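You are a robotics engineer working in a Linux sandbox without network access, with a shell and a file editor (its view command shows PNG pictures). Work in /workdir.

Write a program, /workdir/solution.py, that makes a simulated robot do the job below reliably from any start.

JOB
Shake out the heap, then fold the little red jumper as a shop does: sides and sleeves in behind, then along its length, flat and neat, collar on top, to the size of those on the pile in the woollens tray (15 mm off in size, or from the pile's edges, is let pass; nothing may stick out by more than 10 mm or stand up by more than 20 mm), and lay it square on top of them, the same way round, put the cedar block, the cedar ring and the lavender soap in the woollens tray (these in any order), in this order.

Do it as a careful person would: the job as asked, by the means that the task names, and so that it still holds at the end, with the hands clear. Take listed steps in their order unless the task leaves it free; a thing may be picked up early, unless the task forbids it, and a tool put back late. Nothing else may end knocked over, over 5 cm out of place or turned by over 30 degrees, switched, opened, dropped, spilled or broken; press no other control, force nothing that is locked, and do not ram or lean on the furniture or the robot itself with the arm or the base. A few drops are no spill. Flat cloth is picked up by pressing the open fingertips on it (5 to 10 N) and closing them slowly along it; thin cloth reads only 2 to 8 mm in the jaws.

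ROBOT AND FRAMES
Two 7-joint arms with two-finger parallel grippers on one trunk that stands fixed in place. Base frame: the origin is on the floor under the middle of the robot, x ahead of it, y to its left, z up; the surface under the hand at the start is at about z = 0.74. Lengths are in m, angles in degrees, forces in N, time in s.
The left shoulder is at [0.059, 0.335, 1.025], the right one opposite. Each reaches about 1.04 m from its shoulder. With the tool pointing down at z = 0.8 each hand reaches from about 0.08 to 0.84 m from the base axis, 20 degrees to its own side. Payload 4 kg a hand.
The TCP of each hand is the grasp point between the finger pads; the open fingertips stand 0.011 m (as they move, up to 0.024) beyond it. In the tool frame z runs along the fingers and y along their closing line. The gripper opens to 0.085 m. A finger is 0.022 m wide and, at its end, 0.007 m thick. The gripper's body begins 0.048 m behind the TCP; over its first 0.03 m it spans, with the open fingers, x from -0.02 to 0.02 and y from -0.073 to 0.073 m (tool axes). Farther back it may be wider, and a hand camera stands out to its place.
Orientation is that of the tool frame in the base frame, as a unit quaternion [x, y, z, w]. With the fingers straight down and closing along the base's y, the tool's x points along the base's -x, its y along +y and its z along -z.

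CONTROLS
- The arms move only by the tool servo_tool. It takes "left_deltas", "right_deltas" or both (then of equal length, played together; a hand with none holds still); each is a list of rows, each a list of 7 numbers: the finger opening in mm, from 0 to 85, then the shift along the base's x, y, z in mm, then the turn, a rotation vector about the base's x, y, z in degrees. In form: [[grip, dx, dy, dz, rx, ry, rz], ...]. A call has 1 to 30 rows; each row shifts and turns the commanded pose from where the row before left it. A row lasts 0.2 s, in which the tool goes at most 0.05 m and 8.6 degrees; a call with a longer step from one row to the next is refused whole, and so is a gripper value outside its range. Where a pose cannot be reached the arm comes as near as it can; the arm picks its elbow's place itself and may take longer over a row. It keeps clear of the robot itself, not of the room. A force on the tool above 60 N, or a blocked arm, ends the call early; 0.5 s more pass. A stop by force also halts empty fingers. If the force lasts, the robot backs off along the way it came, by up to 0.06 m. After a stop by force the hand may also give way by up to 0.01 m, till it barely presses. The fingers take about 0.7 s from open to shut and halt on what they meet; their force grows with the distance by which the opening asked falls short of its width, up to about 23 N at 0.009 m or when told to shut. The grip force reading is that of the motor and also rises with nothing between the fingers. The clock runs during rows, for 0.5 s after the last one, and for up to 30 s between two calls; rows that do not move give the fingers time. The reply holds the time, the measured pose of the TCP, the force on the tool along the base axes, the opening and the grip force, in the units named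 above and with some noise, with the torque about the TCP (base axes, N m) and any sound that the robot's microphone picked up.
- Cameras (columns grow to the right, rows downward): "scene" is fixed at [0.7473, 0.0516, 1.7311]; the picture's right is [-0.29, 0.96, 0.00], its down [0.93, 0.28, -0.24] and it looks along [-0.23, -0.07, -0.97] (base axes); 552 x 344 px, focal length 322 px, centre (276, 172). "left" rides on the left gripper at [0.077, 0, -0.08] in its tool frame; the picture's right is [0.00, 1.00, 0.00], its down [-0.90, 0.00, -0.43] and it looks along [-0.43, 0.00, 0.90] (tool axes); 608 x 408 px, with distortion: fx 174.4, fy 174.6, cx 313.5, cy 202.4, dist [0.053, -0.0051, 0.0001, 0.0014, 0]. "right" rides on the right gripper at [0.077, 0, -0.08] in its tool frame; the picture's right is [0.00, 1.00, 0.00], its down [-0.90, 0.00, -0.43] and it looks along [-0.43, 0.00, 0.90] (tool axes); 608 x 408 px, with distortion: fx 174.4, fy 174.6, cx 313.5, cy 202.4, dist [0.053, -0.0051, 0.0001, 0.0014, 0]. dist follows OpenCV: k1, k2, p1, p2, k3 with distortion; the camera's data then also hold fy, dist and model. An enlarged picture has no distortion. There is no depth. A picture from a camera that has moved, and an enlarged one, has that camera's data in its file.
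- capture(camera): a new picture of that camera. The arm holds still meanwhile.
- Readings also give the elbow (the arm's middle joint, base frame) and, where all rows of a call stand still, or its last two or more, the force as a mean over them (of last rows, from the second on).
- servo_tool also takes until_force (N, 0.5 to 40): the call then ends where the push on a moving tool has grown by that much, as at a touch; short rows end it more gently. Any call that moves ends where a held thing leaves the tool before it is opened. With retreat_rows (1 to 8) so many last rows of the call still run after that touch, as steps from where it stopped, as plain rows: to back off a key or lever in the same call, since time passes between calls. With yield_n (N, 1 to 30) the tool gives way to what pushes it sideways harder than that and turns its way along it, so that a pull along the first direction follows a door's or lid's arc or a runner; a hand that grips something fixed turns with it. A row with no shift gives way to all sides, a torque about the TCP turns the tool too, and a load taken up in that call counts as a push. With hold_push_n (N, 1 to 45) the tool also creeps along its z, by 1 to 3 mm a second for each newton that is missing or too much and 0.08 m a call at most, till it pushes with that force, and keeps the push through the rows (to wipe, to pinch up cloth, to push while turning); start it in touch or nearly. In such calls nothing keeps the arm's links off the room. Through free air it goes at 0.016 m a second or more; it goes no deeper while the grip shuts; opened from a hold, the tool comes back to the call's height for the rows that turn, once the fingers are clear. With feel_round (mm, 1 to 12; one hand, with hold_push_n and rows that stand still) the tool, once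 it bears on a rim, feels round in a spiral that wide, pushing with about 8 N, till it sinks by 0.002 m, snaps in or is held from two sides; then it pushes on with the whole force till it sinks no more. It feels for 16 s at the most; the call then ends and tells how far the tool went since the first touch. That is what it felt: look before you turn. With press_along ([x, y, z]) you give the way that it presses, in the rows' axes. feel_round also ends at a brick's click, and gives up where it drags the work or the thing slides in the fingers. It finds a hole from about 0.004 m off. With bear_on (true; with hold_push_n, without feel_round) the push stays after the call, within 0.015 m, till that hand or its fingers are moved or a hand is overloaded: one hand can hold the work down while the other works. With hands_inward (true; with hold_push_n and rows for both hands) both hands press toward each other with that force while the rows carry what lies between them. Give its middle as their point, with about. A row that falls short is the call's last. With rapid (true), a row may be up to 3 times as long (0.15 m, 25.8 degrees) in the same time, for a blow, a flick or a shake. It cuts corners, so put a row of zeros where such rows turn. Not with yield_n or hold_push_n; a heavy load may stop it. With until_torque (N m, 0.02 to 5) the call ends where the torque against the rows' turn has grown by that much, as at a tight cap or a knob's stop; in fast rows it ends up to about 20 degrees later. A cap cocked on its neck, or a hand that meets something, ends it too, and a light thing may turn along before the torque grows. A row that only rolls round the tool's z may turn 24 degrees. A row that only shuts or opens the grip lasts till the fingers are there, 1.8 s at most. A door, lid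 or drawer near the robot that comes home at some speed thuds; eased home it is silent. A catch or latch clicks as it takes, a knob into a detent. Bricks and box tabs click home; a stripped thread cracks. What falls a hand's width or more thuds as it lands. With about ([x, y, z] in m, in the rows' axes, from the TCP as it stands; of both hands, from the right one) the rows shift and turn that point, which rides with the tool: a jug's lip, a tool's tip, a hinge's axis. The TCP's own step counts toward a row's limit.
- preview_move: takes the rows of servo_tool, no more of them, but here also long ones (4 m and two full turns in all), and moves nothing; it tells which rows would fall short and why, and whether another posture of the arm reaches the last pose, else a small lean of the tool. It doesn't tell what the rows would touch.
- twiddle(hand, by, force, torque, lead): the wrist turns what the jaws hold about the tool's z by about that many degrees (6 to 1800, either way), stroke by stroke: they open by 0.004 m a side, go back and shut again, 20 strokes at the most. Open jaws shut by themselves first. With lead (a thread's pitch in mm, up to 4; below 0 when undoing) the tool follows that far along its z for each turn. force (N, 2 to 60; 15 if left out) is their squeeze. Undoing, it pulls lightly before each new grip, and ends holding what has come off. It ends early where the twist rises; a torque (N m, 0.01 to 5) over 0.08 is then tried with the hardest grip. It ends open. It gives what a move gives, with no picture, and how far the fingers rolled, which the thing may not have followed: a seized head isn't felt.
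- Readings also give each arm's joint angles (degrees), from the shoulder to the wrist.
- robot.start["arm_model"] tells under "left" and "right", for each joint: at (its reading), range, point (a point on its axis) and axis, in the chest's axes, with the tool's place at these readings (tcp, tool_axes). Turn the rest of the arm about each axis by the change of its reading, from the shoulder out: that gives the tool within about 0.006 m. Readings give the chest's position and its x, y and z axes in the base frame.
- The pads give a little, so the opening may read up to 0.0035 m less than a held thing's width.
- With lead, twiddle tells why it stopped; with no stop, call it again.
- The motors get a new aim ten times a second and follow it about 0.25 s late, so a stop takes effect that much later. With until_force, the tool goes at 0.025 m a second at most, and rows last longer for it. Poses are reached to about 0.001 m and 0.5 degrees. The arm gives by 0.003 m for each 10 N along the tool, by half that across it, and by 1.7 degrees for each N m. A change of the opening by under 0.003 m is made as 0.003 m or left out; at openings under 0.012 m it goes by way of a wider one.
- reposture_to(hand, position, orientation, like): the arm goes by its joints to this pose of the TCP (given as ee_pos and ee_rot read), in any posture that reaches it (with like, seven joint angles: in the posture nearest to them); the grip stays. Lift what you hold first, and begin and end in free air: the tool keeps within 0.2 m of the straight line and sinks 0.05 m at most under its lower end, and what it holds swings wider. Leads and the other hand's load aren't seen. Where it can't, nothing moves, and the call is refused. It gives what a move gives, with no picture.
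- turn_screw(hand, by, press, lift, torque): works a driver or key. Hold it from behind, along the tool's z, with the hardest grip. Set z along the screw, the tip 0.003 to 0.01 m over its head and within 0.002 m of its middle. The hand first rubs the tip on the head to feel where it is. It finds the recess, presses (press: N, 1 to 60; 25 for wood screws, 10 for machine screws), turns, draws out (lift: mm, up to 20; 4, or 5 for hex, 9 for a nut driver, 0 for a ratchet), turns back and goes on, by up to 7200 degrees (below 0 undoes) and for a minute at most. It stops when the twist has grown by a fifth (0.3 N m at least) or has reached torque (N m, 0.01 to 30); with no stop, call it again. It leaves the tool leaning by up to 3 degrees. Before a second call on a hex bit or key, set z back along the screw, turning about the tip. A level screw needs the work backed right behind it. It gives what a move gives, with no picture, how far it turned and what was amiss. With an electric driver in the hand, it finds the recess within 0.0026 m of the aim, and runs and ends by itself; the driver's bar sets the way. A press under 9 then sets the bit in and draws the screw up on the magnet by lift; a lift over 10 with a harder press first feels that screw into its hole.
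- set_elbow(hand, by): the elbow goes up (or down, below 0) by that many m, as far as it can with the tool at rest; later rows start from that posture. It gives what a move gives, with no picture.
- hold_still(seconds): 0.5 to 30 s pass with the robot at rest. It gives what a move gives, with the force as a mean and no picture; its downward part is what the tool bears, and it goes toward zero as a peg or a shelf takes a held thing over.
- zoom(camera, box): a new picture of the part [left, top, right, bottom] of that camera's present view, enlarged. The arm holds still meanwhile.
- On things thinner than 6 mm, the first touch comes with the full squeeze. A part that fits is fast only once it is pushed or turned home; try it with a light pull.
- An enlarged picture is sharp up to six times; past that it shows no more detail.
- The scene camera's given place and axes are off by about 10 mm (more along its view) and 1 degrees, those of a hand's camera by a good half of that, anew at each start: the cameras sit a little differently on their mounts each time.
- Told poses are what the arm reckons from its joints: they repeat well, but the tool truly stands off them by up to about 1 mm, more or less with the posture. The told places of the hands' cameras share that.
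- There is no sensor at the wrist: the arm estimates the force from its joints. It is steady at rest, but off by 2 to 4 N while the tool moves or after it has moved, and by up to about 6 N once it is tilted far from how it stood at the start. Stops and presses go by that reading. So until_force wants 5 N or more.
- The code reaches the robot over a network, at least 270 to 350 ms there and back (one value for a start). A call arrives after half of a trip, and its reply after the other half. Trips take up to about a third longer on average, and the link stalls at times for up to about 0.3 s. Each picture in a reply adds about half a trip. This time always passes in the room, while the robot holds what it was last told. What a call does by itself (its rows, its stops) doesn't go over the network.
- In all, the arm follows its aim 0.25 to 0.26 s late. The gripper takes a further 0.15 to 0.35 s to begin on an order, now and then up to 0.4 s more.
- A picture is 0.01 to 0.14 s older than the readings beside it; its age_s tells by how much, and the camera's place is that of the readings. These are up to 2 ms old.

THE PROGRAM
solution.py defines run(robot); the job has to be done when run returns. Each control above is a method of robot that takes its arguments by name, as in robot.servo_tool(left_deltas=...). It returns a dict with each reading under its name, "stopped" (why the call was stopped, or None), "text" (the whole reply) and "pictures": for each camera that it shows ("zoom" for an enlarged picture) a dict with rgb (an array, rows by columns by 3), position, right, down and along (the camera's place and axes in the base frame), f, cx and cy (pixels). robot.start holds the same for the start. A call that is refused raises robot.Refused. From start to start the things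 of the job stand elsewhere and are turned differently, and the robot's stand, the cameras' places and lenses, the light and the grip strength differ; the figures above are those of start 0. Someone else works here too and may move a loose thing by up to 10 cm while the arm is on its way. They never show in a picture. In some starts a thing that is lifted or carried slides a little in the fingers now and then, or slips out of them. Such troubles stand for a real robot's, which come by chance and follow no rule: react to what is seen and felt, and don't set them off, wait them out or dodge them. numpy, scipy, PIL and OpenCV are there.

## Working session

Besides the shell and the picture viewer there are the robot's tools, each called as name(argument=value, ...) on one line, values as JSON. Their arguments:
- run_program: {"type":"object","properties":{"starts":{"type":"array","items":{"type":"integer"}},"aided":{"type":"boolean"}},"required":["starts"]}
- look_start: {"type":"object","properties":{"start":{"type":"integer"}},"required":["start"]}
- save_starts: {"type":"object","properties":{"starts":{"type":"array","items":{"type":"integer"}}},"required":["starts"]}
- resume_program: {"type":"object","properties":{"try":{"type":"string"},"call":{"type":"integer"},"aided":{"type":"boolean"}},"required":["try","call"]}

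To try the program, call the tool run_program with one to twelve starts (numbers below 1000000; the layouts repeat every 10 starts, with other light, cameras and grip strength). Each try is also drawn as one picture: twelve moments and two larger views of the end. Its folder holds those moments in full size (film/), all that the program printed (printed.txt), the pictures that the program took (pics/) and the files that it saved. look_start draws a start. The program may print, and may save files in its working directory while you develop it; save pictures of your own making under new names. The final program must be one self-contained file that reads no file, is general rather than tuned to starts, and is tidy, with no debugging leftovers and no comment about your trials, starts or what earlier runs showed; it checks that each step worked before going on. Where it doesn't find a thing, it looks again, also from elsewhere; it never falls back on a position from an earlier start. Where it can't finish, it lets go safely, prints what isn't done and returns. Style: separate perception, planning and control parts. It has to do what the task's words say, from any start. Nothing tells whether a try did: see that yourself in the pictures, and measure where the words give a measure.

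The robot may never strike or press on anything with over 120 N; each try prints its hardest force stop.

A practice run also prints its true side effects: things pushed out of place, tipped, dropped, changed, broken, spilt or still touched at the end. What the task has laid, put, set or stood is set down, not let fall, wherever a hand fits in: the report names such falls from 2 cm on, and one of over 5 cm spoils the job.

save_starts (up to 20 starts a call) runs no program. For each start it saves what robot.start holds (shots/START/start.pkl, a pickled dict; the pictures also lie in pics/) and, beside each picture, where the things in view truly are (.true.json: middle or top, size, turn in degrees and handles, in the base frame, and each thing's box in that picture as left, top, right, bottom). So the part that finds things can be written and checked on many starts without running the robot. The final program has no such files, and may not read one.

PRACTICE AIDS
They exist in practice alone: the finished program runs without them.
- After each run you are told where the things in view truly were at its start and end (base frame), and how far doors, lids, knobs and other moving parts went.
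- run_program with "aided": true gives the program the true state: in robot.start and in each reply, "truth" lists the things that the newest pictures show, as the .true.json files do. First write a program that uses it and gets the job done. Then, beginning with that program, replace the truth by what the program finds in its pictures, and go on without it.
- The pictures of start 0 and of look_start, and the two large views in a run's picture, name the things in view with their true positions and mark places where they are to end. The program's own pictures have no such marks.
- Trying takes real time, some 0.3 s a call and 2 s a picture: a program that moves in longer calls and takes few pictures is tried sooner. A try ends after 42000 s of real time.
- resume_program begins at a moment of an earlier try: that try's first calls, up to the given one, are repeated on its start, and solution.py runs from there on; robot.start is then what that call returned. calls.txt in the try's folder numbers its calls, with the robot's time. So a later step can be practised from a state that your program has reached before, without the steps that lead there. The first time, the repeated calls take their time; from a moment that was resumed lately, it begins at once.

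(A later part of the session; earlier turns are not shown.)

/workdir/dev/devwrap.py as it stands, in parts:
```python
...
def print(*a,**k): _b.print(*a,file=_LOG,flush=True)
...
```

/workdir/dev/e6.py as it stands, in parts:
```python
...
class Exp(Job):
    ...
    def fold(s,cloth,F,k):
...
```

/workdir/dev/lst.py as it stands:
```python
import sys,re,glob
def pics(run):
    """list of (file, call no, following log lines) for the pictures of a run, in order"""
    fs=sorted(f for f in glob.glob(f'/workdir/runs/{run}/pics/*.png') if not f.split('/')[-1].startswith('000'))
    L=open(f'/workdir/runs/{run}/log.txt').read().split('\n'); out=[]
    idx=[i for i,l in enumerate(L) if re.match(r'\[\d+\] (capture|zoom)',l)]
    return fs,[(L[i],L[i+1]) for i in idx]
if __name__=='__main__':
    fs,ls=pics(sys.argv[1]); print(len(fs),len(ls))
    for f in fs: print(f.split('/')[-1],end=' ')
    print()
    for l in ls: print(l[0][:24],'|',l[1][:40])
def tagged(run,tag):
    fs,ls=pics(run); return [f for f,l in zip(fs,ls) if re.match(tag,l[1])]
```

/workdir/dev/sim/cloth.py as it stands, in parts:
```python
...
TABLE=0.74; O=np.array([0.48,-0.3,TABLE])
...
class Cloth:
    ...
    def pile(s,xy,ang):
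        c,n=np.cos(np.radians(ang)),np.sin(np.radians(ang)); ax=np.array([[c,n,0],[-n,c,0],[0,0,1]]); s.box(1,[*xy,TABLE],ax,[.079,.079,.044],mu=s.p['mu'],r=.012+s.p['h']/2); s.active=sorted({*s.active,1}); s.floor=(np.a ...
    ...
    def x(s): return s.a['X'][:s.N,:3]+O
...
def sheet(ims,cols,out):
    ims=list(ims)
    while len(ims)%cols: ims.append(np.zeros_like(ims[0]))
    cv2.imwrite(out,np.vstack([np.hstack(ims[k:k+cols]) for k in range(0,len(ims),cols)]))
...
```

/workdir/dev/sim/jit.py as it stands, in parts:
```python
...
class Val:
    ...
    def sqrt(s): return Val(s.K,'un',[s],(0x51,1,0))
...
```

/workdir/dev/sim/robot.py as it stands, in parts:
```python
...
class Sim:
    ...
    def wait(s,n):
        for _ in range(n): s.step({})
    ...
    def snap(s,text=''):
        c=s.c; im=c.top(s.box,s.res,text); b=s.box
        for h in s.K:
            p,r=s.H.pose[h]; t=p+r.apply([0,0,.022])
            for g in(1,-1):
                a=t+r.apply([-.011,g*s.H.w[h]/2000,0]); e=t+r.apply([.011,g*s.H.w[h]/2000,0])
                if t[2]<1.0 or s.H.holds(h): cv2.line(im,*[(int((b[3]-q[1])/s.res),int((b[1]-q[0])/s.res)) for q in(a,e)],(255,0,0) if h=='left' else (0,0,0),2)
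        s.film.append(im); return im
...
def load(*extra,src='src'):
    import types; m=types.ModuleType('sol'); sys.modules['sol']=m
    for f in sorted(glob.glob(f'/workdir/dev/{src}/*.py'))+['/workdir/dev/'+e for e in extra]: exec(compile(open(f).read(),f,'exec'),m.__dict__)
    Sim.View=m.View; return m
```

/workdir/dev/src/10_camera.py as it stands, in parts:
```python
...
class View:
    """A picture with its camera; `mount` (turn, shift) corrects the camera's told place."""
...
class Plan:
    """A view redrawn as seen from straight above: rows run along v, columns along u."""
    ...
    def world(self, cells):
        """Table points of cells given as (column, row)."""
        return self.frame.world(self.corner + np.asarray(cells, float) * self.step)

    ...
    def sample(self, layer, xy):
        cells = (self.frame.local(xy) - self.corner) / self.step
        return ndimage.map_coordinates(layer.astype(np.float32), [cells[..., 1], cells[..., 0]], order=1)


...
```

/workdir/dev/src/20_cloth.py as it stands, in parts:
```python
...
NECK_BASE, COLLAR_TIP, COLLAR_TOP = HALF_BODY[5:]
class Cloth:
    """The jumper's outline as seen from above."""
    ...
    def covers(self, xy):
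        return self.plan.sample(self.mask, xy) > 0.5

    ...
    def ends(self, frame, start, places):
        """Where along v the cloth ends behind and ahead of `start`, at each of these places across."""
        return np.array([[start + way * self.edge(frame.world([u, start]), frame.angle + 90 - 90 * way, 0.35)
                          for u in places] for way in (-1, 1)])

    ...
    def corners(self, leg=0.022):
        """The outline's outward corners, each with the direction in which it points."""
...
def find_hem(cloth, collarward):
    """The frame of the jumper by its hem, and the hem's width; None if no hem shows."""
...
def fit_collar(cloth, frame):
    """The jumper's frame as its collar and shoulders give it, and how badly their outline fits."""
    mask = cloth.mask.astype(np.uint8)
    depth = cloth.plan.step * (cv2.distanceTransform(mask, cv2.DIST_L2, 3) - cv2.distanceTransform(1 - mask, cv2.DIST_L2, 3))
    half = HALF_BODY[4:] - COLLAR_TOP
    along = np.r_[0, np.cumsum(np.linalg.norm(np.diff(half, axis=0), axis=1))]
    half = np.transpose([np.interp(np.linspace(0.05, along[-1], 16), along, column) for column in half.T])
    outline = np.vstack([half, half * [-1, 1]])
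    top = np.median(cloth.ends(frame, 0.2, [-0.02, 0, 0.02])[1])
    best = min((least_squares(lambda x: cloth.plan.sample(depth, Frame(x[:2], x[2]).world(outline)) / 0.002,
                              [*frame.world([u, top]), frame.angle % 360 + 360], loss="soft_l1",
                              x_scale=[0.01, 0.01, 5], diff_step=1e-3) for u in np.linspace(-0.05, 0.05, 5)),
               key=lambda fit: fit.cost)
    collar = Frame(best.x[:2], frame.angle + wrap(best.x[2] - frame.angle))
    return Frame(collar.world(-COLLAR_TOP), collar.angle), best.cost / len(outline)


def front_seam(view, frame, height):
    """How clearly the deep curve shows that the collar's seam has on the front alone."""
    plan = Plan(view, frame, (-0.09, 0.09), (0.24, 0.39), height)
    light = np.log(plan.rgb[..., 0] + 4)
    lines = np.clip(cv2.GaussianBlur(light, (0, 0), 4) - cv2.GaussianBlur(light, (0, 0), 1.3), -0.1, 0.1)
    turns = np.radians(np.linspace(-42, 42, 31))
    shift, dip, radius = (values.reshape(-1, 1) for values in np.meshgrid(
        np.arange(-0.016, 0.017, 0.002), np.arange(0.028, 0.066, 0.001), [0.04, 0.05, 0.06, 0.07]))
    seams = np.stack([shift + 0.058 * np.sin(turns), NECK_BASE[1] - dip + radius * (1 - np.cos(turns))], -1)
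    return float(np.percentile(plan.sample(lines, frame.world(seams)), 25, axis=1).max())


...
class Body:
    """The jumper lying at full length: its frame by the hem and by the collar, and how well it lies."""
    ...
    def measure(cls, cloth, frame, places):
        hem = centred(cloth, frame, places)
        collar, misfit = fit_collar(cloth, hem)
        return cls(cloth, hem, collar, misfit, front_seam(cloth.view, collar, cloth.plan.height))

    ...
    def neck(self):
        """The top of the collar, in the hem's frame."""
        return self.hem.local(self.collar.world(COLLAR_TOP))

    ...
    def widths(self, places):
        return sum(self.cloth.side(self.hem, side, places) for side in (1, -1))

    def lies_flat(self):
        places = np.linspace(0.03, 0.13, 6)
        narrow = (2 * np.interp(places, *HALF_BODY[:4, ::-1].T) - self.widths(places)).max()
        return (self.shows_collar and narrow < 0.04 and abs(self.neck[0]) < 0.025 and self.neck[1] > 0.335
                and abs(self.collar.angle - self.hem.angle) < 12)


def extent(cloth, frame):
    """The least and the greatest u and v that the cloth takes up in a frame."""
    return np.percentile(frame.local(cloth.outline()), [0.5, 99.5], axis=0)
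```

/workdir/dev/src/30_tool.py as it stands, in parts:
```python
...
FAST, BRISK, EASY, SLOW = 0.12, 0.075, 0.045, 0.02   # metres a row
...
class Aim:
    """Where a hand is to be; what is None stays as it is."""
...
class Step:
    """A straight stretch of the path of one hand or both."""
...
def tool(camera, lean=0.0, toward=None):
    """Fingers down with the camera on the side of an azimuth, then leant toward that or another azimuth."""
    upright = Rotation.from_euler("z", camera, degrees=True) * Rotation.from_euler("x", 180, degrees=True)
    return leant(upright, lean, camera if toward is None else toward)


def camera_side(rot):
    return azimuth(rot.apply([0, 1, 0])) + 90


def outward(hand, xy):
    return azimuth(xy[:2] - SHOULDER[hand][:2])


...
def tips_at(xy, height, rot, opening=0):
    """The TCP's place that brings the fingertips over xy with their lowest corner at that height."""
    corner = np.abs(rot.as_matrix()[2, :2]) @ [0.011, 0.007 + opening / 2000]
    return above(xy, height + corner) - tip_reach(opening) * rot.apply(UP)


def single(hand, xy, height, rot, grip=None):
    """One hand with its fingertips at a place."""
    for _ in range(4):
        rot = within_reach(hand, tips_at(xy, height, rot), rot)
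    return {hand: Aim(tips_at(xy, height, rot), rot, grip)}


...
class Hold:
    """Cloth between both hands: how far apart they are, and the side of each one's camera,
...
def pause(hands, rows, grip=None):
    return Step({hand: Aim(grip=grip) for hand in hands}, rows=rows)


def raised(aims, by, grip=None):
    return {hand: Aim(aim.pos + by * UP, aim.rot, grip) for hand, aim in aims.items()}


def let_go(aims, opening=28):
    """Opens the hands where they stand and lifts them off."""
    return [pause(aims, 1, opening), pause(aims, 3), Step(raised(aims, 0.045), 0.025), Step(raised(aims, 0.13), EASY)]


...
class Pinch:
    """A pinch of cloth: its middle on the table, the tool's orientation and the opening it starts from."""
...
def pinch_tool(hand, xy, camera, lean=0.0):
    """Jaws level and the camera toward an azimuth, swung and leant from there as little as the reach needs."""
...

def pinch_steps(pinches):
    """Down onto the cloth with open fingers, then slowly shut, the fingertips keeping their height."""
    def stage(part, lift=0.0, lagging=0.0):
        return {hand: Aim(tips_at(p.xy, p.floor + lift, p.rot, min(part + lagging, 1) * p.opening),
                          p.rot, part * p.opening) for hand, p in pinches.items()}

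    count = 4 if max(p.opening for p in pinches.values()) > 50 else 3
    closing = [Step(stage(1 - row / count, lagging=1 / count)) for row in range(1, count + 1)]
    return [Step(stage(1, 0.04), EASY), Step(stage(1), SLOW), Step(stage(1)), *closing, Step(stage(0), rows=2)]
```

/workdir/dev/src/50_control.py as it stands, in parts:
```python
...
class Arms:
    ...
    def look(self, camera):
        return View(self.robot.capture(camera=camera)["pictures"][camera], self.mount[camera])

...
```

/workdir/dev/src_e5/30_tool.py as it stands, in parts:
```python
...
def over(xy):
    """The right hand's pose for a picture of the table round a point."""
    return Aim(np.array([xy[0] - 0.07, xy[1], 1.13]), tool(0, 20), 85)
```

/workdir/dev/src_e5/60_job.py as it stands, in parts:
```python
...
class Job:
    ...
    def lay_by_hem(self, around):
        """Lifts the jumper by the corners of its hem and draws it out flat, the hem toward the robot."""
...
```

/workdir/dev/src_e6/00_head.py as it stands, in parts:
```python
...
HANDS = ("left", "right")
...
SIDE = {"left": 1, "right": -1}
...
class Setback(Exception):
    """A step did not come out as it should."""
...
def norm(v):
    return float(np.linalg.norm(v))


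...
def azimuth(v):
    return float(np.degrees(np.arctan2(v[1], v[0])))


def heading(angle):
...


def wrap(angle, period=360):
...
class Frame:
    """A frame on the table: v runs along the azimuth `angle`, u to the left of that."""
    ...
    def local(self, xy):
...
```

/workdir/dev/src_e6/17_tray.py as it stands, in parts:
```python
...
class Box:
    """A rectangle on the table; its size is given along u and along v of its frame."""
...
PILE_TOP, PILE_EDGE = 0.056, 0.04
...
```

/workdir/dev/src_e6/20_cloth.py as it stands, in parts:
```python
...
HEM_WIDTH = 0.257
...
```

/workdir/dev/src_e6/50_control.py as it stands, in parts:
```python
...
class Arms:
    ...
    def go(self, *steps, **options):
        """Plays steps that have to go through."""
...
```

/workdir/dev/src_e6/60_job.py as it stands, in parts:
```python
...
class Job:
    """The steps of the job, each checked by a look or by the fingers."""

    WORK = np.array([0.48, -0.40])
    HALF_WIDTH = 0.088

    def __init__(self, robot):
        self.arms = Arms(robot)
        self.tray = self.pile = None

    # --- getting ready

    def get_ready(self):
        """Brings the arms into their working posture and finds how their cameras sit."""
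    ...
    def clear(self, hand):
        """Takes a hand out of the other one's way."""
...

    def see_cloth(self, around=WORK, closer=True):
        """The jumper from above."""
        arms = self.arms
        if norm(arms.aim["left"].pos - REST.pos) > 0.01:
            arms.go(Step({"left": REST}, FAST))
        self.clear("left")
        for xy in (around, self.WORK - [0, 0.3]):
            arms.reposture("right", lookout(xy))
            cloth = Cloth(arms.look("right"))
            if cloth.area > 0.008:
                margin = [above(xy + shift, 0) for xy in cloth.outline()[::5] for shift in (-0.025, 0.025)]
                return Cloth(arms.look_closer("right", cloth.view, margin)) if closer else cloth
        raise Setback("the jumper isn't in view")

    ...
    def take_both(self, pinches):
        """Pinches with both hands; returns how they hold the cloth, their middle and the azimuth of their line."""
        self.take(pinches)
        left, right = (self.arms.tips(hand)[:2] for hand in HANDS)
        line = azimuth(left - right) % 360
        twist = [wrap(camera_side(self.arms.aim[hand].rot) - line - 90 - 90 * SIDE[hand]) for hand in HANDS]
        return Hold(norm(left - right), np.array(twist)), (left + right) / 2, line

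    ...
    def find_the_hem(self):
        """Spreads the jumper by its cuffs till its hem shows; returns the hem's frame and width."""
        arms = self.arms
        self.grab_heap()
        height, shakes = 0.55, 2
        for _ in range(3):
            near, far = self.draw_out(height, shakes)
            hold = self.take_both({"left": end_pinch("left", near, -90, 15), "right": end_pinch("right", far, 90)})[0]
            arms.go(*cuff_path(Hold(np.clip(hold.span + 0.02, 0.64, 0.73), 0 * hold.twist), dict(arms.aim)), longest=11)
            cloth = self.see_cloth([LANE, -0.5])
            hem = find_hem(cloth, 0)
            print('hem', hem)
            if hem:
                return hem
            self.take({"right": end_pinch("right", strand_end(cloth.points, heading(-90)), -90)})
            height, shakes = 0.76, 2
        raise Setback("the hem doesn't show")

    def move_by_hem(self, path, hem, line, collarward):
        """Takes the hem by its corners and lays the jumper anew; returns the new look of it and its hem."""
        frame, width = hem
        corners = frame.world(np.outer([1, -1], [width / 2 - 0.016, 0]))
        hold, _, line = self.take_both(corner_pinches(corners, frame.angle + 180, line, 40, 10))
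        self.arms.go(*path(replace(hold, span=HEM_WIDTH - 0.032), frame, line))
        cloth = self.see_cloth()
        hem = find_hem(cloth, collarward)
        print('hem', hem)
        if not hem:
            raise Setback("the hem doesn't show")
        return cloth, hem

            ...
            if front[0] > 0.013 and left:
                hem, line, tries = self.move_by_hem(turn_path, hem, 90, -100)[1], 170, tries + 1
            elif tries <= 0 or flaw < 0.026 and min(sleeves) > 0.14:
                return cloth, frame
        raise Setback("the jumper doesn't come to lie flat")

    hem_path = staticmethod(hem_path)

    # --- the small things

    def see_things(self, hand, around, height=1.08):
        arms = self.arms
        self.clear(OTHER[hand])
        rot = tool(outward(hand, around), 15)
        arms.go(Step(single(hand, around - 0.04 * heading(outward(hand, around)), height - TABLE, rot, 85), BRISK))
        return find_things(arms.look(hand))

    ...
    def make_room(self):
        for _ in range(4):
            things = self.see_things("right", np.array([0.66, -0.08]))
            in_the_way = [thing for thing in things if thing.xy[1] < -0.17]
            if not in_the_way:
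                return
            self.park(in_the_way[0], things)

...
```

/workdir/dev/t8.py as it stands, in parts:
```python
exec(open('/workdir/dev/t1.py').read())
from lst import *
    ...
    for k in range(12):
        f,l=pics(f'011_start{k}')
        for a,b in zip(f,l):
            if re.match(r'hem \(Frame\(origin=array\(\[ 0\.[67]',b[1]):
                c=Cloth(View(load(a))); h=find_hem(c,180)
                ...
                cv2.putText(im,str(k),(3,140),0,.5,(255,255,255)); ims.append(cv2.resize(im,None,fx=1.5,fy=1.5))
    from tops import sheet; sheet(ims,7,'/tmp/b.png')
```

```bash
cd /workdir/dev; python - <<'E'
p='src/30_tool.py'; s=open(p).read()
a=s.index('def pinch_steps')
s=s[:a]+'''def pinch_steps(pinches):
    """Down onto the cloth with open fingers, then slowly shut, the fingertips keeping their height."""
    def stage(part, lift=0.0, lagging=0.0):
        creep = 0.0016 * (part == 0)     # a row that only shuts would wait for the fingers
        return {hand: Aim(tips_at(p.xy + creep * heading(camera_side(p.rot)), p.floor + lift, p.rot,
                                  min(part + lagging, 1) * p.opening), p.rot, part * p.opening)
                for hand, p in pinches.items()}

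    count = 4 if max(p.opening for p in pinches.values()) > 50 else 3
    closing = [Step(stage(1 - row / count, lagging=1 / count)) for row in range(1, count + 1)]
    return [Step(stage(1, 0.04), EASY), Step(stage(1), SLOW), Step(stage(1)), *closing, Step(stage(0), rows=2)]
'''
open(p,'w').write(s)
E
cat > src/35_paths.py <<'E'


# --- shaking out and laying flat

LANE = 0.46          # the jumper is drawn out along this line across the table
FACING = {"left": 180, "right": 0}
HEM_NEAR, HEM_FAR = Frame(np.array([0.305, -0.325]), -8), Frame(np.array([0.685, -0.375]), 180)


def end_pinch(hand, end, camera, lean=0.0):
    """A pinch across the end of a strand of cloth, the camera as near an azimuth as that allows."""
    out = outward(hand, end.xy)
    camera = out + np.clip(wrap(camera - out) + np.clip(wrap(end.angle - camera, 180), -40, 40), -155, 155)
    return Pinch(end.xy, pinch_tool(hand, end.xy, camera, lean), 70, end.angle + 180)


def shake(at, height, times):
    """Up and down; `at` gives the hands' aims for a height."""
    top = at(height)
    return [Step(top, 0.1), *[pause(top, 1), Step(at(height - 0.1), FAST), pause(top, 1), Step(top, FAST)] * times]


def draw_path(start, height, shakes):
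    """The right hand lets the jumper hang, shakes it and lays it down along the lane."""
    def hanging(h):
        return single("right", [LANE, -0.19 - height], h, tool(-90, 45))

    laid = single("right", [LANE, -0.2], 0.025, tool(-70, 15))
    return [Step(raised({"right": start}, 0.1), 0.06), *shake(hanging, height, shakes), pause(laid, 2),
            Step(laid, BRISK), *let_go(laid, 70)]


def cuff_path(hold, start, last=0.63):
    """Both hands spread the sleeves, shake the body down and lay it with the hem toward the robot."""
    def spread(x, height):
        return hold.at([x, -0.155 - hold.span / 2], height, lean=12 - 25 * height, pitch=50 * height)

    laid = spread(last, 0.03)
    return [Step(raised(start, 0.08), 0.06), *shake(lambda h: spread(0.40, h), 0.41, 2), pause(HANDS, 1),
            Step(spread(0.27, 0.31), 0.06), Step(spread(0.46, 0.12), 0.05), Step(laid, 0.05), *let_go(laid, 50)]


def hem_pinches(frame, width):
    """Both hands across the hem, near its corners."""
    line, pinches = 90 + wrap(frame.angle, 180), {}
    for hand in HANDS:
        xy = frame.world([0, 0.012]) + SIDE[hand] * (width / 2 - 0.016) * heading(line)
        pinches[hand] = Pinch(xy, pinch_tool(hand, xy, line + FACING[hand], 10), 40, frame.angle)
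    return pinches


def hem_path(hold, frame, goal):
    """Both hands lift the hem, shake the body and draw it out flat in the frame `goal`."""
    first, line = (90 + wrap(f.angle, 180) for f in (frame, goal))
    high, start = np.array([0.45, -0.39]), goal.world([0, 0.455])
    laid = hold.at(goal.world([0, 0.013]), 0.012, line)
    return [Step(hold.at(frame.world([0, 0.07]), 0.13, first), 0.06),
            *shake(lambda h: hold.at(high, h, line, pitch=15), 0.53, 1),
            Step(hold.at(start, 0.47, line), 0.05), pause(HANDS, 1), Step(hold.at(start, 0.40, line), 0.04),
            Step(laid, 0.055), *let_go(laid)]


# --- folding the sides in

@dataclass
class SideFold:
    """Both sides and sleeves go in behind in one move: the jumper, front up, is pinched at shoulder and hem
    on the one fold line and lifted, so that this side falls behind it. It is then lowered to and fro:
    the other sleeve is laid first, the other side over that, and the chest on top."""
    shoulder: tuple = (0.090, 0.320)    # where the hands pinch, (u, v)
    hem: tuple = (0.062, 0.020)
    opening: float = 44
    pull: float = 0.007                 # how far each hand draws the fold line taut
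    sleeve_turn: float = 0.375          # the hands' heights as the sleeve's fold and the other side's fold touch down
    side_turn: tuple = (0.198, 0.128)
    speed: float = 0.04

    def pinches(self, body):
        side = self.side(body.hem)
        places = sorted([body.collar.world(np.multiply(self.shoulder, [side, 1])),
                         body.hem.world(np.multiply(self.hem, [side, 1]))], key=lambda xy: xy[0])
        camera, middle = azimuth(places[1] - places[0]), np.mean(places, axis=0)
        return {hand: Pinch(xy, pinch_tool(hand, xy, camera), self.opening, azimuth(middle - xy))
                for hand, xy in zip(HANDS, places)}

    @staticmethod
    def side(frame):
        """Which side of the jumper is the one on the robot's left."""
        return 1 if abs(wrap(frame.angle)) < 90 else -1

    def path(self, hold, frame):
        """The steps from the pinch on, and the frame in which they lay the strip."""
        side = self.side(frame)
        hands = ("right", "left") if side > 0 else ("left", "right")
        angle, middle = (-22, [0.47, -0.33]) if side > 0 else (60, [0.46, -0.38])
        goal = Frame(middle - 0.18 * heading(angle), angle)
        half, hem_half = self.shoulder[0], self.hem[0]
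        first = self.hem[1] - self.pull

        def at(frame, us, heights):
            length = np.sqrt((hold.span + 2 * self.pull) ** 2 - np.ptp(us) ** 2 - np.ptp(heights) ** 2)
            return hold.between({hand: np.r_[frame.world([side * u, v]), height] for hand, u, v, height
                                 in zip(hands, us, (first + length, first), heights)}, lean=0)

        def between(part):
            turned = frame.angle + part * wrap(goal.angle - frame.angle)
            centre = frame.world([0, 0.17]) + part * (goal.world([0, 0.17]) - frame.world([0, 0.17]))
            return Frame(centre - 0.17 * heading(turned), turned)

        drop = self.side_turn[0] - self.side_turn[1]
        out = self.sleeve_turn - self.side_turn[0] - half
        start = out - (0.49 - self.sleeve_turn)
        count = 1 + int(abs(wrap(goal.angle - frame.angle)) / 15)
        lift = [Step(at(frame, (0.07, 0.05), (0.12, 0.12)), 0.06), Step(at(frame, (0, 0), (0.32, 0.32)), BRISK),
                *[Step(at(between(part), (start, start), [0.53] * 2), 0.07) for part in np.arange(count + 1) / count],
                pause(HANDS, 3)]
        laid = at(goal, (half, hem_half), (0.02, 0.02))
        lay = [at(goal, (start, start), (0.49, 0.49 - drop / 2)),
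               at(goal, (out, out), (self.sleeve_turn, self.sleeve_turn - drop / 2)),
               at(goal, (-half, -hem_half), self.side_turn), laid]
        return [*lift, *[Step(aims, self.speed) for aims in lay], *let_go(laid)], goal


# --- folding along the length, onto the pile

@dataclass
class LengthFold:
    """The strip is pinched at both edges half way along and lifted, so that its halves hang back to back.
    They are drawn onto the pile from its far side, the collar's half on top."""
    top: float = 0.166                  # from the pinches to the top of the collar
    inset: float = 0.014
    opening: float = 44
    landing: tuple = ((0.24, 0.19), (0.15, 0.14), (0.06, 0.07), (0.0, 0.025))    # (way still to go, height)
    ridge: float = -0.078               # where the hands end, from the pile's middle
    speed: float = 0.04

    def pinches(self, strip):
        frame, v = strip.hem, strip.neck[1] - self.top
        pinches = {}
        for hand, side in SIDE.items():
            edge = np.median(strip.cloth.side(frame, side, v + np.linspace(-0.02, 0.02, 5)))
            xy = frame.world([side * (edge - self.inset), v])
            pinches[hand] = Pinch(xy, pinch_tool(hand, xy, frame.angle - 90, 14 * side), self.opening,
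                                  frame.angle - 90 * side)
        return pinches

    def path(self, hold, middle, line, shift, pile):
        """The steps from the pinch on; `shift` is how far the hands' middle lies left of the strip's."""
        def over_pile(way, height):
            return hold.at(pile.world([shift, self.ridge + way]), PILE_TOP + height, pile.angle + 90, lean=14)

        laid = over_pile(*self.landing[-1])
        return [Step(hold.at(middle, 0.23, line, lean=14), 0.04), Step(over_pile(self.landing[0][0], 0.23), EASY),
                pause(HANDS, 3), *[Step(over_pile(*place), self.speed) for place in self.landing], *let_go(laid)]
E
python - <<'E'
p='/workdir/dev/src/60_job.py'; s=open(p).read()
s=s.replace("    HALF_WIDTH = 0.088\n","")
s=s.replace("def see_cloth(self, around=WORK, closer=True):","def see_cloth(self, around=WORK, height=0.004, closer=True):")
s=s.replace('Cloth(arms.look("right"))','Cloth(arms.look("right"), height)').replace('cloth.view, margin)) if closer','cloth.view, margin), height) if closer')
s=s.replace('''        twist = [wrap(camera_side(self.arms.aim[hand].rot) - line - 90 - 90 * SIDE[hand]) for hand in HANDS]
        return Hold(norm(left - right), np.array(twist)), (left + right) / 2, line''','''        cameras = {hand: camera_side(self.arms.aim[hand].rot) - line for hand in HANDS}
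        return Hold(norm(left - right), cameras), (left + right) / 2, line''')
s=s.replace("0.64, 0.73), 0 * hold.twist)","0.64, 0.73), FACING)")
a=s.index('    def move_by_hem'); b=s.index('    # --- the small things')
s=s[:a]+'''    def lay_by_hem(self, hem, goal):
        """Takes the hem by its corners and lays the jumper anew; returns how it lies and its hem."""
        frame, width = hem
        hold = self.take_both(hem_pinches(frame, width))[0]
        self.arms.go(*hem_path(replace(hold, span=HEM_WIDTH - 0.032), frame, goal))
        cloth = self.see_cloth(goal.world([0, 0.2]))
        hem = find_hem(cloth, goal.angle)
        print('hem', hem)
        if not hem:
            raise Setback("the hem doesn't show")
        return Body.measure(cloth, hem[0], np.linspace(0.02, 0.13, 12)), hem

    def lay_face_up(self, hem, tries=4):
        """Lays the jumper flat on its back. Drawing it out the other way turns it over."""
        goal, other = HEM_NEAR, HEM_FAR
        for _ in range(tries):
            body, hem = self.lay_by_hem(hem, goal)
            print('body', body.hem, body.neck, body.collar.angle, body.collar_misfit, body.seam, body.lies_flat())
            if body.front_up and body.lies_flat():
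                return body
            if not body.front_up:
                goal, other = other, goal
        raise Setback("the jumper doesn't come to lie flat")

    # --- folding

    def fold_sides(self, body, fold):
        hold = self.take_both(fold.pinches(body))[0]
        steps, goal = fold.path(hold, body.hem)
        self.arms.go(*steps)
        return Body.measure(self.see_cloth(goal.world([0, 0.18]), 0.01), goal, np.linspace(0.03, 0.31, 29))

    def fold_onto_pile(self, strip, fold):
        hold, middle, line = self.take_both(fold.pinches(strip))
        shift = strip.hem.local(middle)[0] - extent(strip.cloth, strip.hem)[:, 0].mean()
        self.arms.go(*fold.path(hold, middle, line, shift, self.pile.frame))

'''+s[b:]
s=s.replace("thing.xy[1] < -0.17","thing.xy[1] < -0.11")
open(p,'w').write(s)
E
cat > sim/flow.py <<'E'
"""The real Job on the offline cloth."""
from robot import *
import multiprocessing as mp, traceback
S=load(); globals().update({k:v for k,v in vars(S).items() if k[0]!='_'})
np.set_printoptions(precision=3,suppress=True,linewidth=200)
class Flow:
    def __init__(s,n=0,ik=True,**par):
        s.R=R=Sim(n,ik,**par); s.c=R.c; R.box=(.2,.84,-.92,.16); R.res=.003; s.job=j=Job(R); s.log=[]
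        j.pile=Box(Frame(np.array([.445,.02]),2),np.array([.171,.176])); j.tray=Box(Frame(np.array([.43,.05]),2),np.array([.27,.29]))
        S.front_seam=lambda v,f,h:0.03*s.front(); S.print=lambda *a:s.log.append(' '.join(map(str,a)))
        sc=j.see_cloth
        def see(*a,**k): c=sc(*a,**k); R.snap(); return c
        j.see_cloth=see; j.clear('left'); j.clear('right')
    def front(s):
        c=s.c; m=np.hypot(*(c.uv-[0,.27]).T)<.03; return c.x[m&(c.side>0),2].mean()>c.x[m&(c.side<0),2].mean()
    def place(s,xy,ang,up): s.c.place(xy,ang,up); s.R.wait(2)
    def packet(s):
        c=s.c; q=s.job.pile.frame.local(c.x); c.top((.0,1.,-.9,.3),.002); z=c.z[cv2.erode((c.ids>=0).astype(np.uint8),np.ones((7,7)))>0]-TABLE-.056
        s.R.snap(); return f'u{(1000*q[:,0].min()):.0f},{(1000*q[:,0].max()):.0f} v{(1000*q[:,1].min()):.0f},{(1000*q[:,1].max()):.0f} h{1000*np.median(z):.0f}/{1000*z.max():.0f}'
def _one(job):
    f,kw=job; kw=dict(kw); L=Flow(**kw.pop('par',{})); t=time.time()
    try: r=f(L,**kw)
    except Exception: r=traceback.format_exc(); L.R.snap('exc')
    print(f.__name__,job[1],r,f'({time.time()-t:.0f}s)',*['\n    '+l for l in L.log],flush=True); return L.R.film
def runall(jobs,cols=None,out='/tmp/a.png'):
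    with mp.Pool(2) as p: films=p.map(_one,jobs,1)
    cols=cols or max(map(len,films)); ims=[]
    for f in films: ims+=f+[np.zeros_like(f[0])]*(-len(f)%cols)
    CL.sheet(ims,cols,out)
def strip_info(b): return np.round(1000*b.widths([.02,.06,.12,.18,.24,.3])).astype(int).tolist(),b.neck,round(b.collar_misfit,2),extent(b.cloth,b.hem).T.ravel()
E
cat > sim/f1.py <<'E'
from flow import *
def full(L,up):
    L.place([.36,-.5],0,up); j=L.job
    body=j.lay_face_up((Frame(np.array([.36,-.5]),0),.257))
    st=j.fold_sides(body,SideFold()); L.log.append(str(strip_info(st)))
    L.c.pile(j.pile.frame.origin,j.pile.frame.angle); j.fold_onto_pile(st,LengthFold()); return L.packet()
if __name__=='__main__': runall([(full,dict(up=True)),(full,dict(up=False))])
E
cd sim; OMP_NUM_THREADS=1 python f1.py
```

```text
full {'up': True} Traceback (most recent call last):
  File "/workdir/dev/sim/flow.py", line 22, in _one
    try: r=f(L,**kw)
           ~^^^^^^^^
  File "/workdir/dev/sim/f1.py", line 6, in full
    L.c.pile(j.pile.frame.origin,j.pile.frame.angle); j.fold_onto_pile(st,LengthFold()); return L.packet()
                                                      ~~~~~~~~~~~~~~~~^^^^^^^^^^^^^^^^^
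  File "/workdir/dev/src/60_job.py", line 162, in fold_onto_pile
    hold, middle, line = self.take_both(fold.pinches(strip))
                         ~~~~~~~~~~~~~~^^^^^^^^^^^^^^^^^^^^^
  File "/workdir/dev/src/60_job.py", line 76, in take_both
    self.take(pinches)
    ~~~~~~~~~^^^^^^^^^
  File "/workdir/dev/src/60_job.py", line 72, in take
    raise Setback("the fingers don't get hold of the cloth")
sol.Setback: the fingers don't get hold of the cloth
 (20s) 
    hem (Frame(origin=array([ 0.293, -0.327]), angle=-8.935613842581759), 0.24143011411172388) 
    body Frame(origin=array([ 0.289, -0.322]), angle=np.float64(-7.286266592578759)) [0.006 0.35 ] -4.932579972433732 0.3630974665284157 0.03 True 
    ([172, 171, 173, 165, 170, 177], array([-0.106, -0.326]), np.float64(0.0), array([-0.086,  0.09 , -0.004,  0.374]))
full {'up': False} Traceback (most recent call last):
  File "/workdir/dev/sim/flow.py", line 22, in _one
    try: r=f(L,**kw)
           ~^^^^^^^^
  File "/workdir/dev/sim/f1.py", line 4, in full
    body=j.lay_face_up((Frame(np.array([.36,-.5]),0),.257))
  File "/workdir/dev/src/60_job.py", line 145, in lay_face_up
    body, hem = self.lay_by_hem(hem, goal)
                ~~~~~~~~~~~~~~~^^^^^^^^^^^
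  File "/workdir/dev/src/60_job.py", line 138, in lay_by_hem
    raise Setback("the hem doesn't show")
sol.Setback: the hem doesn't show
 (40s) 
    hem (Frame(origin=array([ 0.294, -0.329]), angle=-8.63713141507074), 0.2397185850116757) 
    body Frame(origin=array([ 0.29 , -0.323]), angle=np.float64(-7.5405706814791476)) [-0.001  0.349] -7.537008303515558 0.332865159958601 0.0 True 
    hem (Frame(origin=array([ 0.679, -0.368]), angle=-179.66881421158462), 0.25950433522390337) 
    body Frame(origin=array([ 0.686, -0.368]), angle=np.float64(-180.25351183038308)) [-0.     0.317] -180.4865837150962 0.1875682845711708 0.03 False 
    hem (Frame(origin=array([ 0.699, -0.377]), angle=-177.2072976342867), 0.2462925090212856) 
    body Frame(origin=array([ 0.703, -0.376]), angle=np.float64(-183.66157970425314)) [0.009 0.31 ] -181.27317657446469 0.1640971079468727 0.03 False 
    hem None
```

View /tmp/a.png

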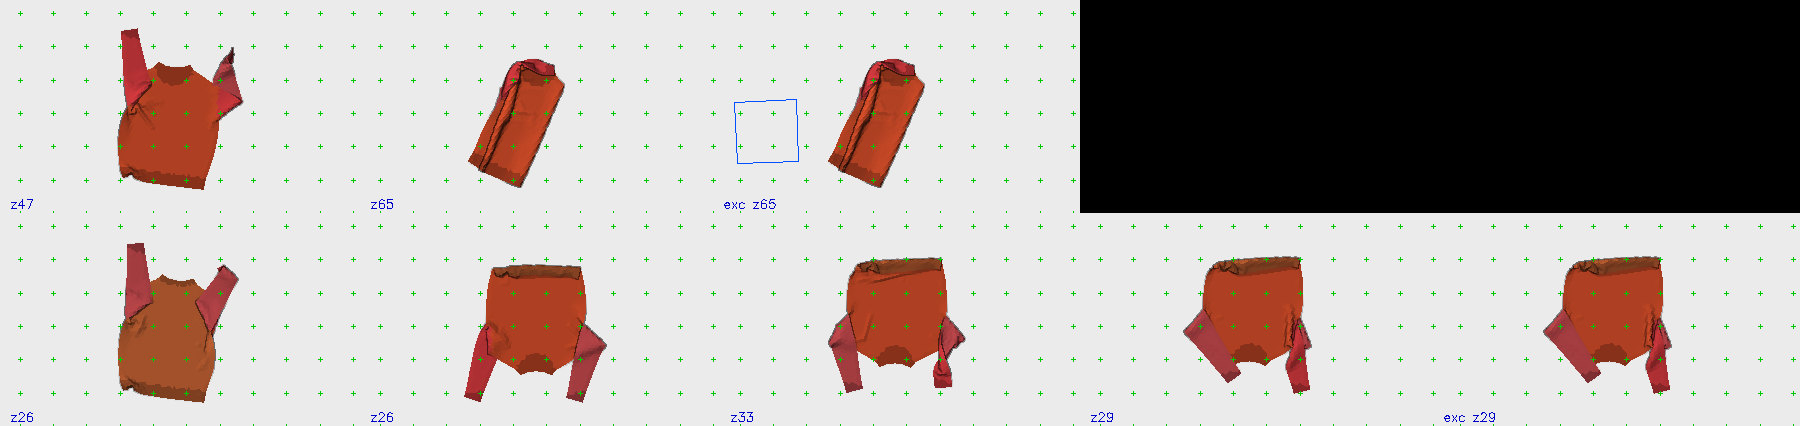

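```bash
cd /workdir/dev; python - <<'E'
p='src/20_cloth.py'; s=open(p).read()
a=s.index('    top = np.median(cloth.ends(frame, 0.2'); b=s.index('def front_seam')
s=s[:a]+'''    top = np.median(cloth.ends(frame, 0.2, [-0.02, 0, 0.02])[1])

    def placed(x):
        return Frame(frame.world([0.01 * x[0], top + 0.01 * x[1]]), frame.angle + 5 * x[2])

    best = min((least_squares(lambda x: cloth.plan.sample(depth, placed(x).world(outline)) / 0.002, [u, 0, 0],
                              loss="soft_l1", bounds=(-7, 7)) for u in np.linspace(-5, 5, 5)), key=lambda fit: fit.cost)
    collar = placed(best.x)
    return Frame(collar.world(-COLLAR_TOP), collar.angle), best.cost / len(outline)


'''+s[b:]
s=s.replace("    depth = cloth.plan.step * (cv2.distanceTransform(mask, cv2.DIST_L2, 3) - cv2.distanceTransform(1 - mask, cv2.DIST_L2, 3))\n",
"    depth = cv2.distanceTransform(mask, cv2.DIST_L2, 3) - cv2.distanceTransform(1 - mask, cv2.DIST_L2, 3)\n    depth = cv2.GaussianBlur(depth, (0, 0), 1) * cloth.plan.step\n")
open(p,'w').write(s)
E
cat > t9.py <<'E'
exec(open('/workdir/dev/t1.py').read())
from lst import *
for k in range(12):
    for f in tagged(f'011_start{k}',r'hem \(Frame\(origin=array\(\[ 0\.[67]'):
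        c=Cloth(View(load(f)),0.004); h=find_hem(c,180)
        if not h: print(k,'none'); continue
        b=Body.measure(c,h[0],np.linspace(.02,.13,12))
        gaps=[round(1000*c.edge(b.collar.world([sd*.075,.358]),b.collar.angle+90*sd,.12)+75) for sd in(1,-1)]
        print(k,np.round(1000*b.neck),round(b.collar.angle-b.hem.angle),round(b.collar_misfit,2),round(b.seam,3),b.lies_flat(),gaps,np.round(1000*b.widths([.03,.08,.13])))
E
cat t1.py; OMP_NUM_THREADS=1 python t9.py
cat > sim/f2.py <<'E'
from flow import *
def flip(L,kind,a,b,op,span=0,last=.012):
    L.R.box=(.2,.84,-.64,-.1); L.R.res=.002
    F=HEM_NEAR; L.place(F.origin,F.angle,False); j=L.job; line=90+F.angle; P={}
    for h in HANDS:
        xy=F.world([SIDE[h]*(.1285-a),b]); cam={'v':line+FACING[h],'u':F.angle,'d':F.angle-45*SIDE[h],'e':F.angle+45*SIDE[h]}[kind]
        P[h]=Pinch(xy,pinch_tool(h,xy,cam,10*(kind=='v')),op,0)
    hold=j.take_both(P)[0]; j.arms.go(*hem_path(replace(hold,span=hold.span+span),F,HEM_FAR)); c=j.see_cloth()
    return np.round(1000*np.diff(c.ends(HEM_FAR,.2,[0]).ravel())),np.round(1000*c.ends(HEM_FAR,.2,[-.1,-.05,0,.05,.1])[0])
if __name__=='__main__': runall([(flip,dict(zip(('kind','a','b','op','span'),k))) for k in [('v',.016,.012,40,0),('v',.012,.002,30,.005),('u',.012,.002,40,.005),('u',.012,.011,40,.005),('u',.02,.002,40,.005),('u',.012,-.003,40,.005),('d',.008,.008,40,.005),('e',.01,.01,40,.005)]],1,'/tmp/a.png')
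E
cd sim; OMP_NUM_THREADS=1 python f2.py; python - <<'E'
import cv2,numpy as np
im=cv2.imread('/tmp/a.png'); h=im.shape[0]//8; t=[im[i*h:(i+1)*h] for i in range(8)]; cv2.imwrite('/tmp/a.png',np.vstack([np.hstack(t[:4]),np.hstack(t[4:])]))
E
```

```text
import sys,glob,pickle,json,importlib.util,time
sys.path.insert(0,'/workdir/dev')
import numpy as np,cv2
from util import load
exec(''.join(open(f).read() for f in sorted(glob.glob('/workdir/dev/src/*.py'))))
np.set_printoptions(precision=1, suppress=True, linewidth=200)
def truth(s):
    T=json.load(open(glob.glob(f'/workdir/shots/{s}/pics/*scene.true.json')[0])); T=T['things'] if isinstance(T,dict) else T
    out={}
    for f in glob.glob(f'/workdir/shots/{s}/pics/*.true.json'):
        T=json.load(open(f)); T=T['things'] if isinstance(T,dict) else T
        for t in T:
            if 'folded' not in t['name'] or t['centre'][2]>0.77: out[t['name']]=t
    return out
0 [-33. 318.] -6 1.48 0.029 False [75, 75] [275. 280. 273.]
0 [ 43. 311.] 8 2.23 -0.002 False [138, 75] [280. 289. 283.]
1 [ 36. 311.] 15 0.5 0.033 False [75, 75] [274. 279. 270.]
1 [ 11. 311.] 8 0.97 0.035 False [75, 75] [277. 289. 286.]
2 [ -5. 326.] -3 0.54 -0.0 False [75, 75] [275. 285. 285.]
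2 [-10. 314.] -4 0.82 0.001 False [75, 75] [283. 297. 294.]
3 [-16. 336.] -4 0.4 -0.0 True [75, 75] [262. 274. 279.]
3 [ -1. 337.] -2 0.66 0.002 True [75, 75] [262. 275. 281.]
4 [  3. 328.] 0 0.46 0.002 False [75, 75] [273. 280. 279.]
4 [  6. 322.] 0 0.81 0.001 False [75, 75] [277. 290. 287.]
5 [ -3. 362.] -2 0.65 0.002 True [75, 75] [262. 271. 285.]
5 [  2. 355.] 0 0.55 0.001 True [75, 75] [265. 279. 288.]
6 [ -2. 329.] -1 0.48 0.002 False [75, 75] [259. 277. 278.]
7 [-10. 330.] -4 0.53 0.002 False [75, 75] [260. 273. 277.]
7 [ -4. 345.] -3 0.91 0.002 True [75, 144] [258. 277. 285.]
8 [  2. 301.] -4 1.7 0.011 False [75, 75] [271. 283. 283.]
8 [  4. 309.] -1 0.91 0.001 False [75, 75] [276. 289. 286.]
9 [  5. 337.] 1 1.21 0.026 True [75, 75] [270. 283. 287.]
10 [ -5. 335.] -2 0.54 0.0 True [75, 75] [270. 286. 290.]
11 [-12. 301.] 1 1.33 0.027 False [75, 75] [268. 276. 270.]
flip {'kind': 'v', 'a': 0.016, 'b': 0.012, 'op': 40, 'span': 0} (array([347.]), array([ -8., -26., -18.,  -6.,   1.])) (9s)
flip {'kind': 'v', 'a': 0.012, 'b': 0.002, 'op': 30, 'span': 0.005} (array([355.]), array([  4., -12., -17., -17., -17.])) (10s)
flip {'kind': 'u', 'a': 0.012, 'b': 0.002, 'op': 40, 'span': 0.005} (array([354.]), array([ -7., -14., -14., -14., -12.])) (10s)
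flip {'kind': 'u', 'a': 0.012, 'b': 0.011, 'op': 40, 'span': 0.005} (array([349.]), array([ 10.,   0., -21., -27., -24.])) (9s)
flip {'kind': 'u', 'a': 0.02, 'b': 0.002, 'op': 40, 'span': 0.005} (array([356.]), array([-18., -18., -18., -18., -12.])) (9s)
flip {'kind': 'u', 'a': 0.012, 'b': -0.003, 'op': 40, 'span': 0.005} (array([355.]), array([ -9., -11., -14.,  -8.,   4.])) (13s)
flip {'kind': 'd', 'a': 0.008, 'b': 0.008, 'op': 40, 'span': 0.005} (array([355.]), array([-12., -23., -26., -26., -26.])) (9s)
flip {'kind': 'e', 'a': 0.01, 'b': 0.01, 'op': 40, 'span': 0.005} (array([323.]), array([ 0., -5., -5., -2.,  1.])) (9s)
```

View /tmp/a.png

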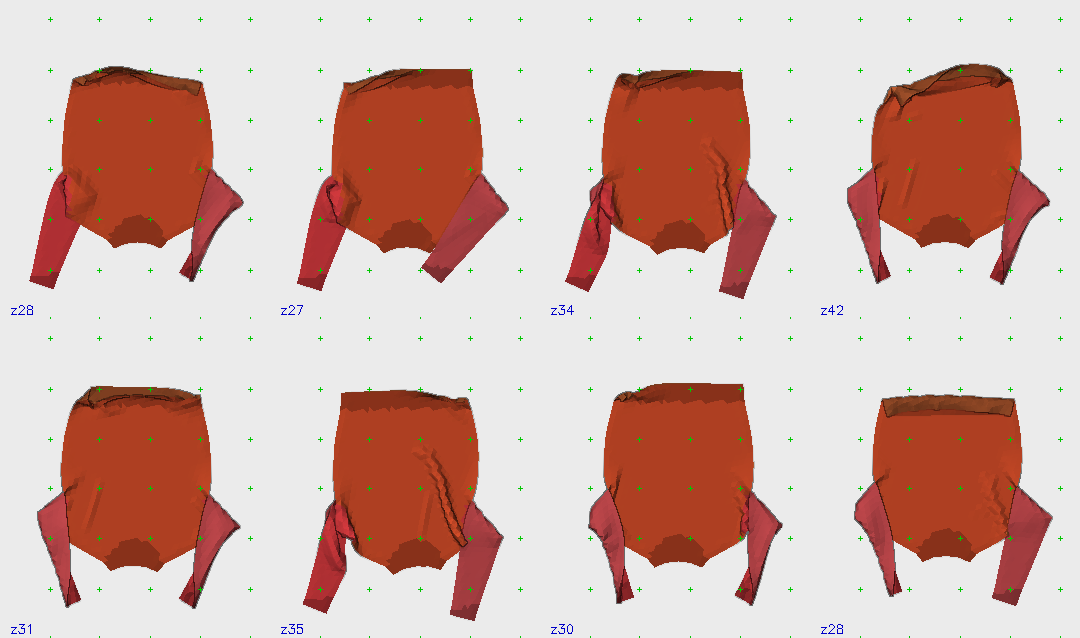

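```bash
cd /workdir/dev; cat > t9.py <<'E'
exec(open('/workdir/dev/t1.py').read())
from lst import *
ims=[]
for k in range(12):
    for f in tagged(f'011_start{k}',r'hem \(Frame\(origin=array\(\[ 0\.[67]'):
        c=Cloth(View(load(f)),0.004); h=find_hem(c,180)
        if not h: print(k,'none'); continue
        b=Body.measure(c,h[0],np.linspace(.02,.13,12))
        us=np.arange(.07,.2,.001); gaps=[round(1000*us[np.argmax(c.covers(b.collar.world(np.c_[sd*us,np.interp(us,[.061,.128,.2],[.352,.316,.316])+.012])))]) for sd in(1,-1)]
        print(k,gaps)
        pl=Plan(c.view,b.collar,(-.21,.21),(.15,.49),.004,.0015); im=np.clip(pl.rgb[::-1,:,::-1]*170/np.percentile(pl.rgb[:80,100:180,0],70),0,255).astype(np.uint8).copy()
        for sd in(1,-1): cv2.rectangle(im,*[(int((sd*u+.21)/.0015),int((.49-v)/.0015)) for u,v in((.061,.309),(.119,.331))],(255,0,0))
        cv2.putText(im,f'{k} {gaps[::-1]}',(3,14),0,.5,(255,0,0)); ims.append(im)
from tops import sheet; sheet(ims,7,'/tmp/b.png')
E
OMP_NUM_THREADS=1 python t9.py | tr '\n' ' '
```

```text
0 [120, 81] 0 [70, 112] 1 [83, 141] 1 [109, 129] 2 [107, 96] 2 [115, 95] 3 [138, 115] 3 [94, 93] 4 [93, 98] 4 [91, 105] 5 [121, 101] 5 [112, 116] 6 [130, 93] 7 [126, 82] 7 [128, 76] 8 [131, 93] 8 [99, 139] 9 [85, 112] 10 [107, 103] 11 [98, 83] 
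```

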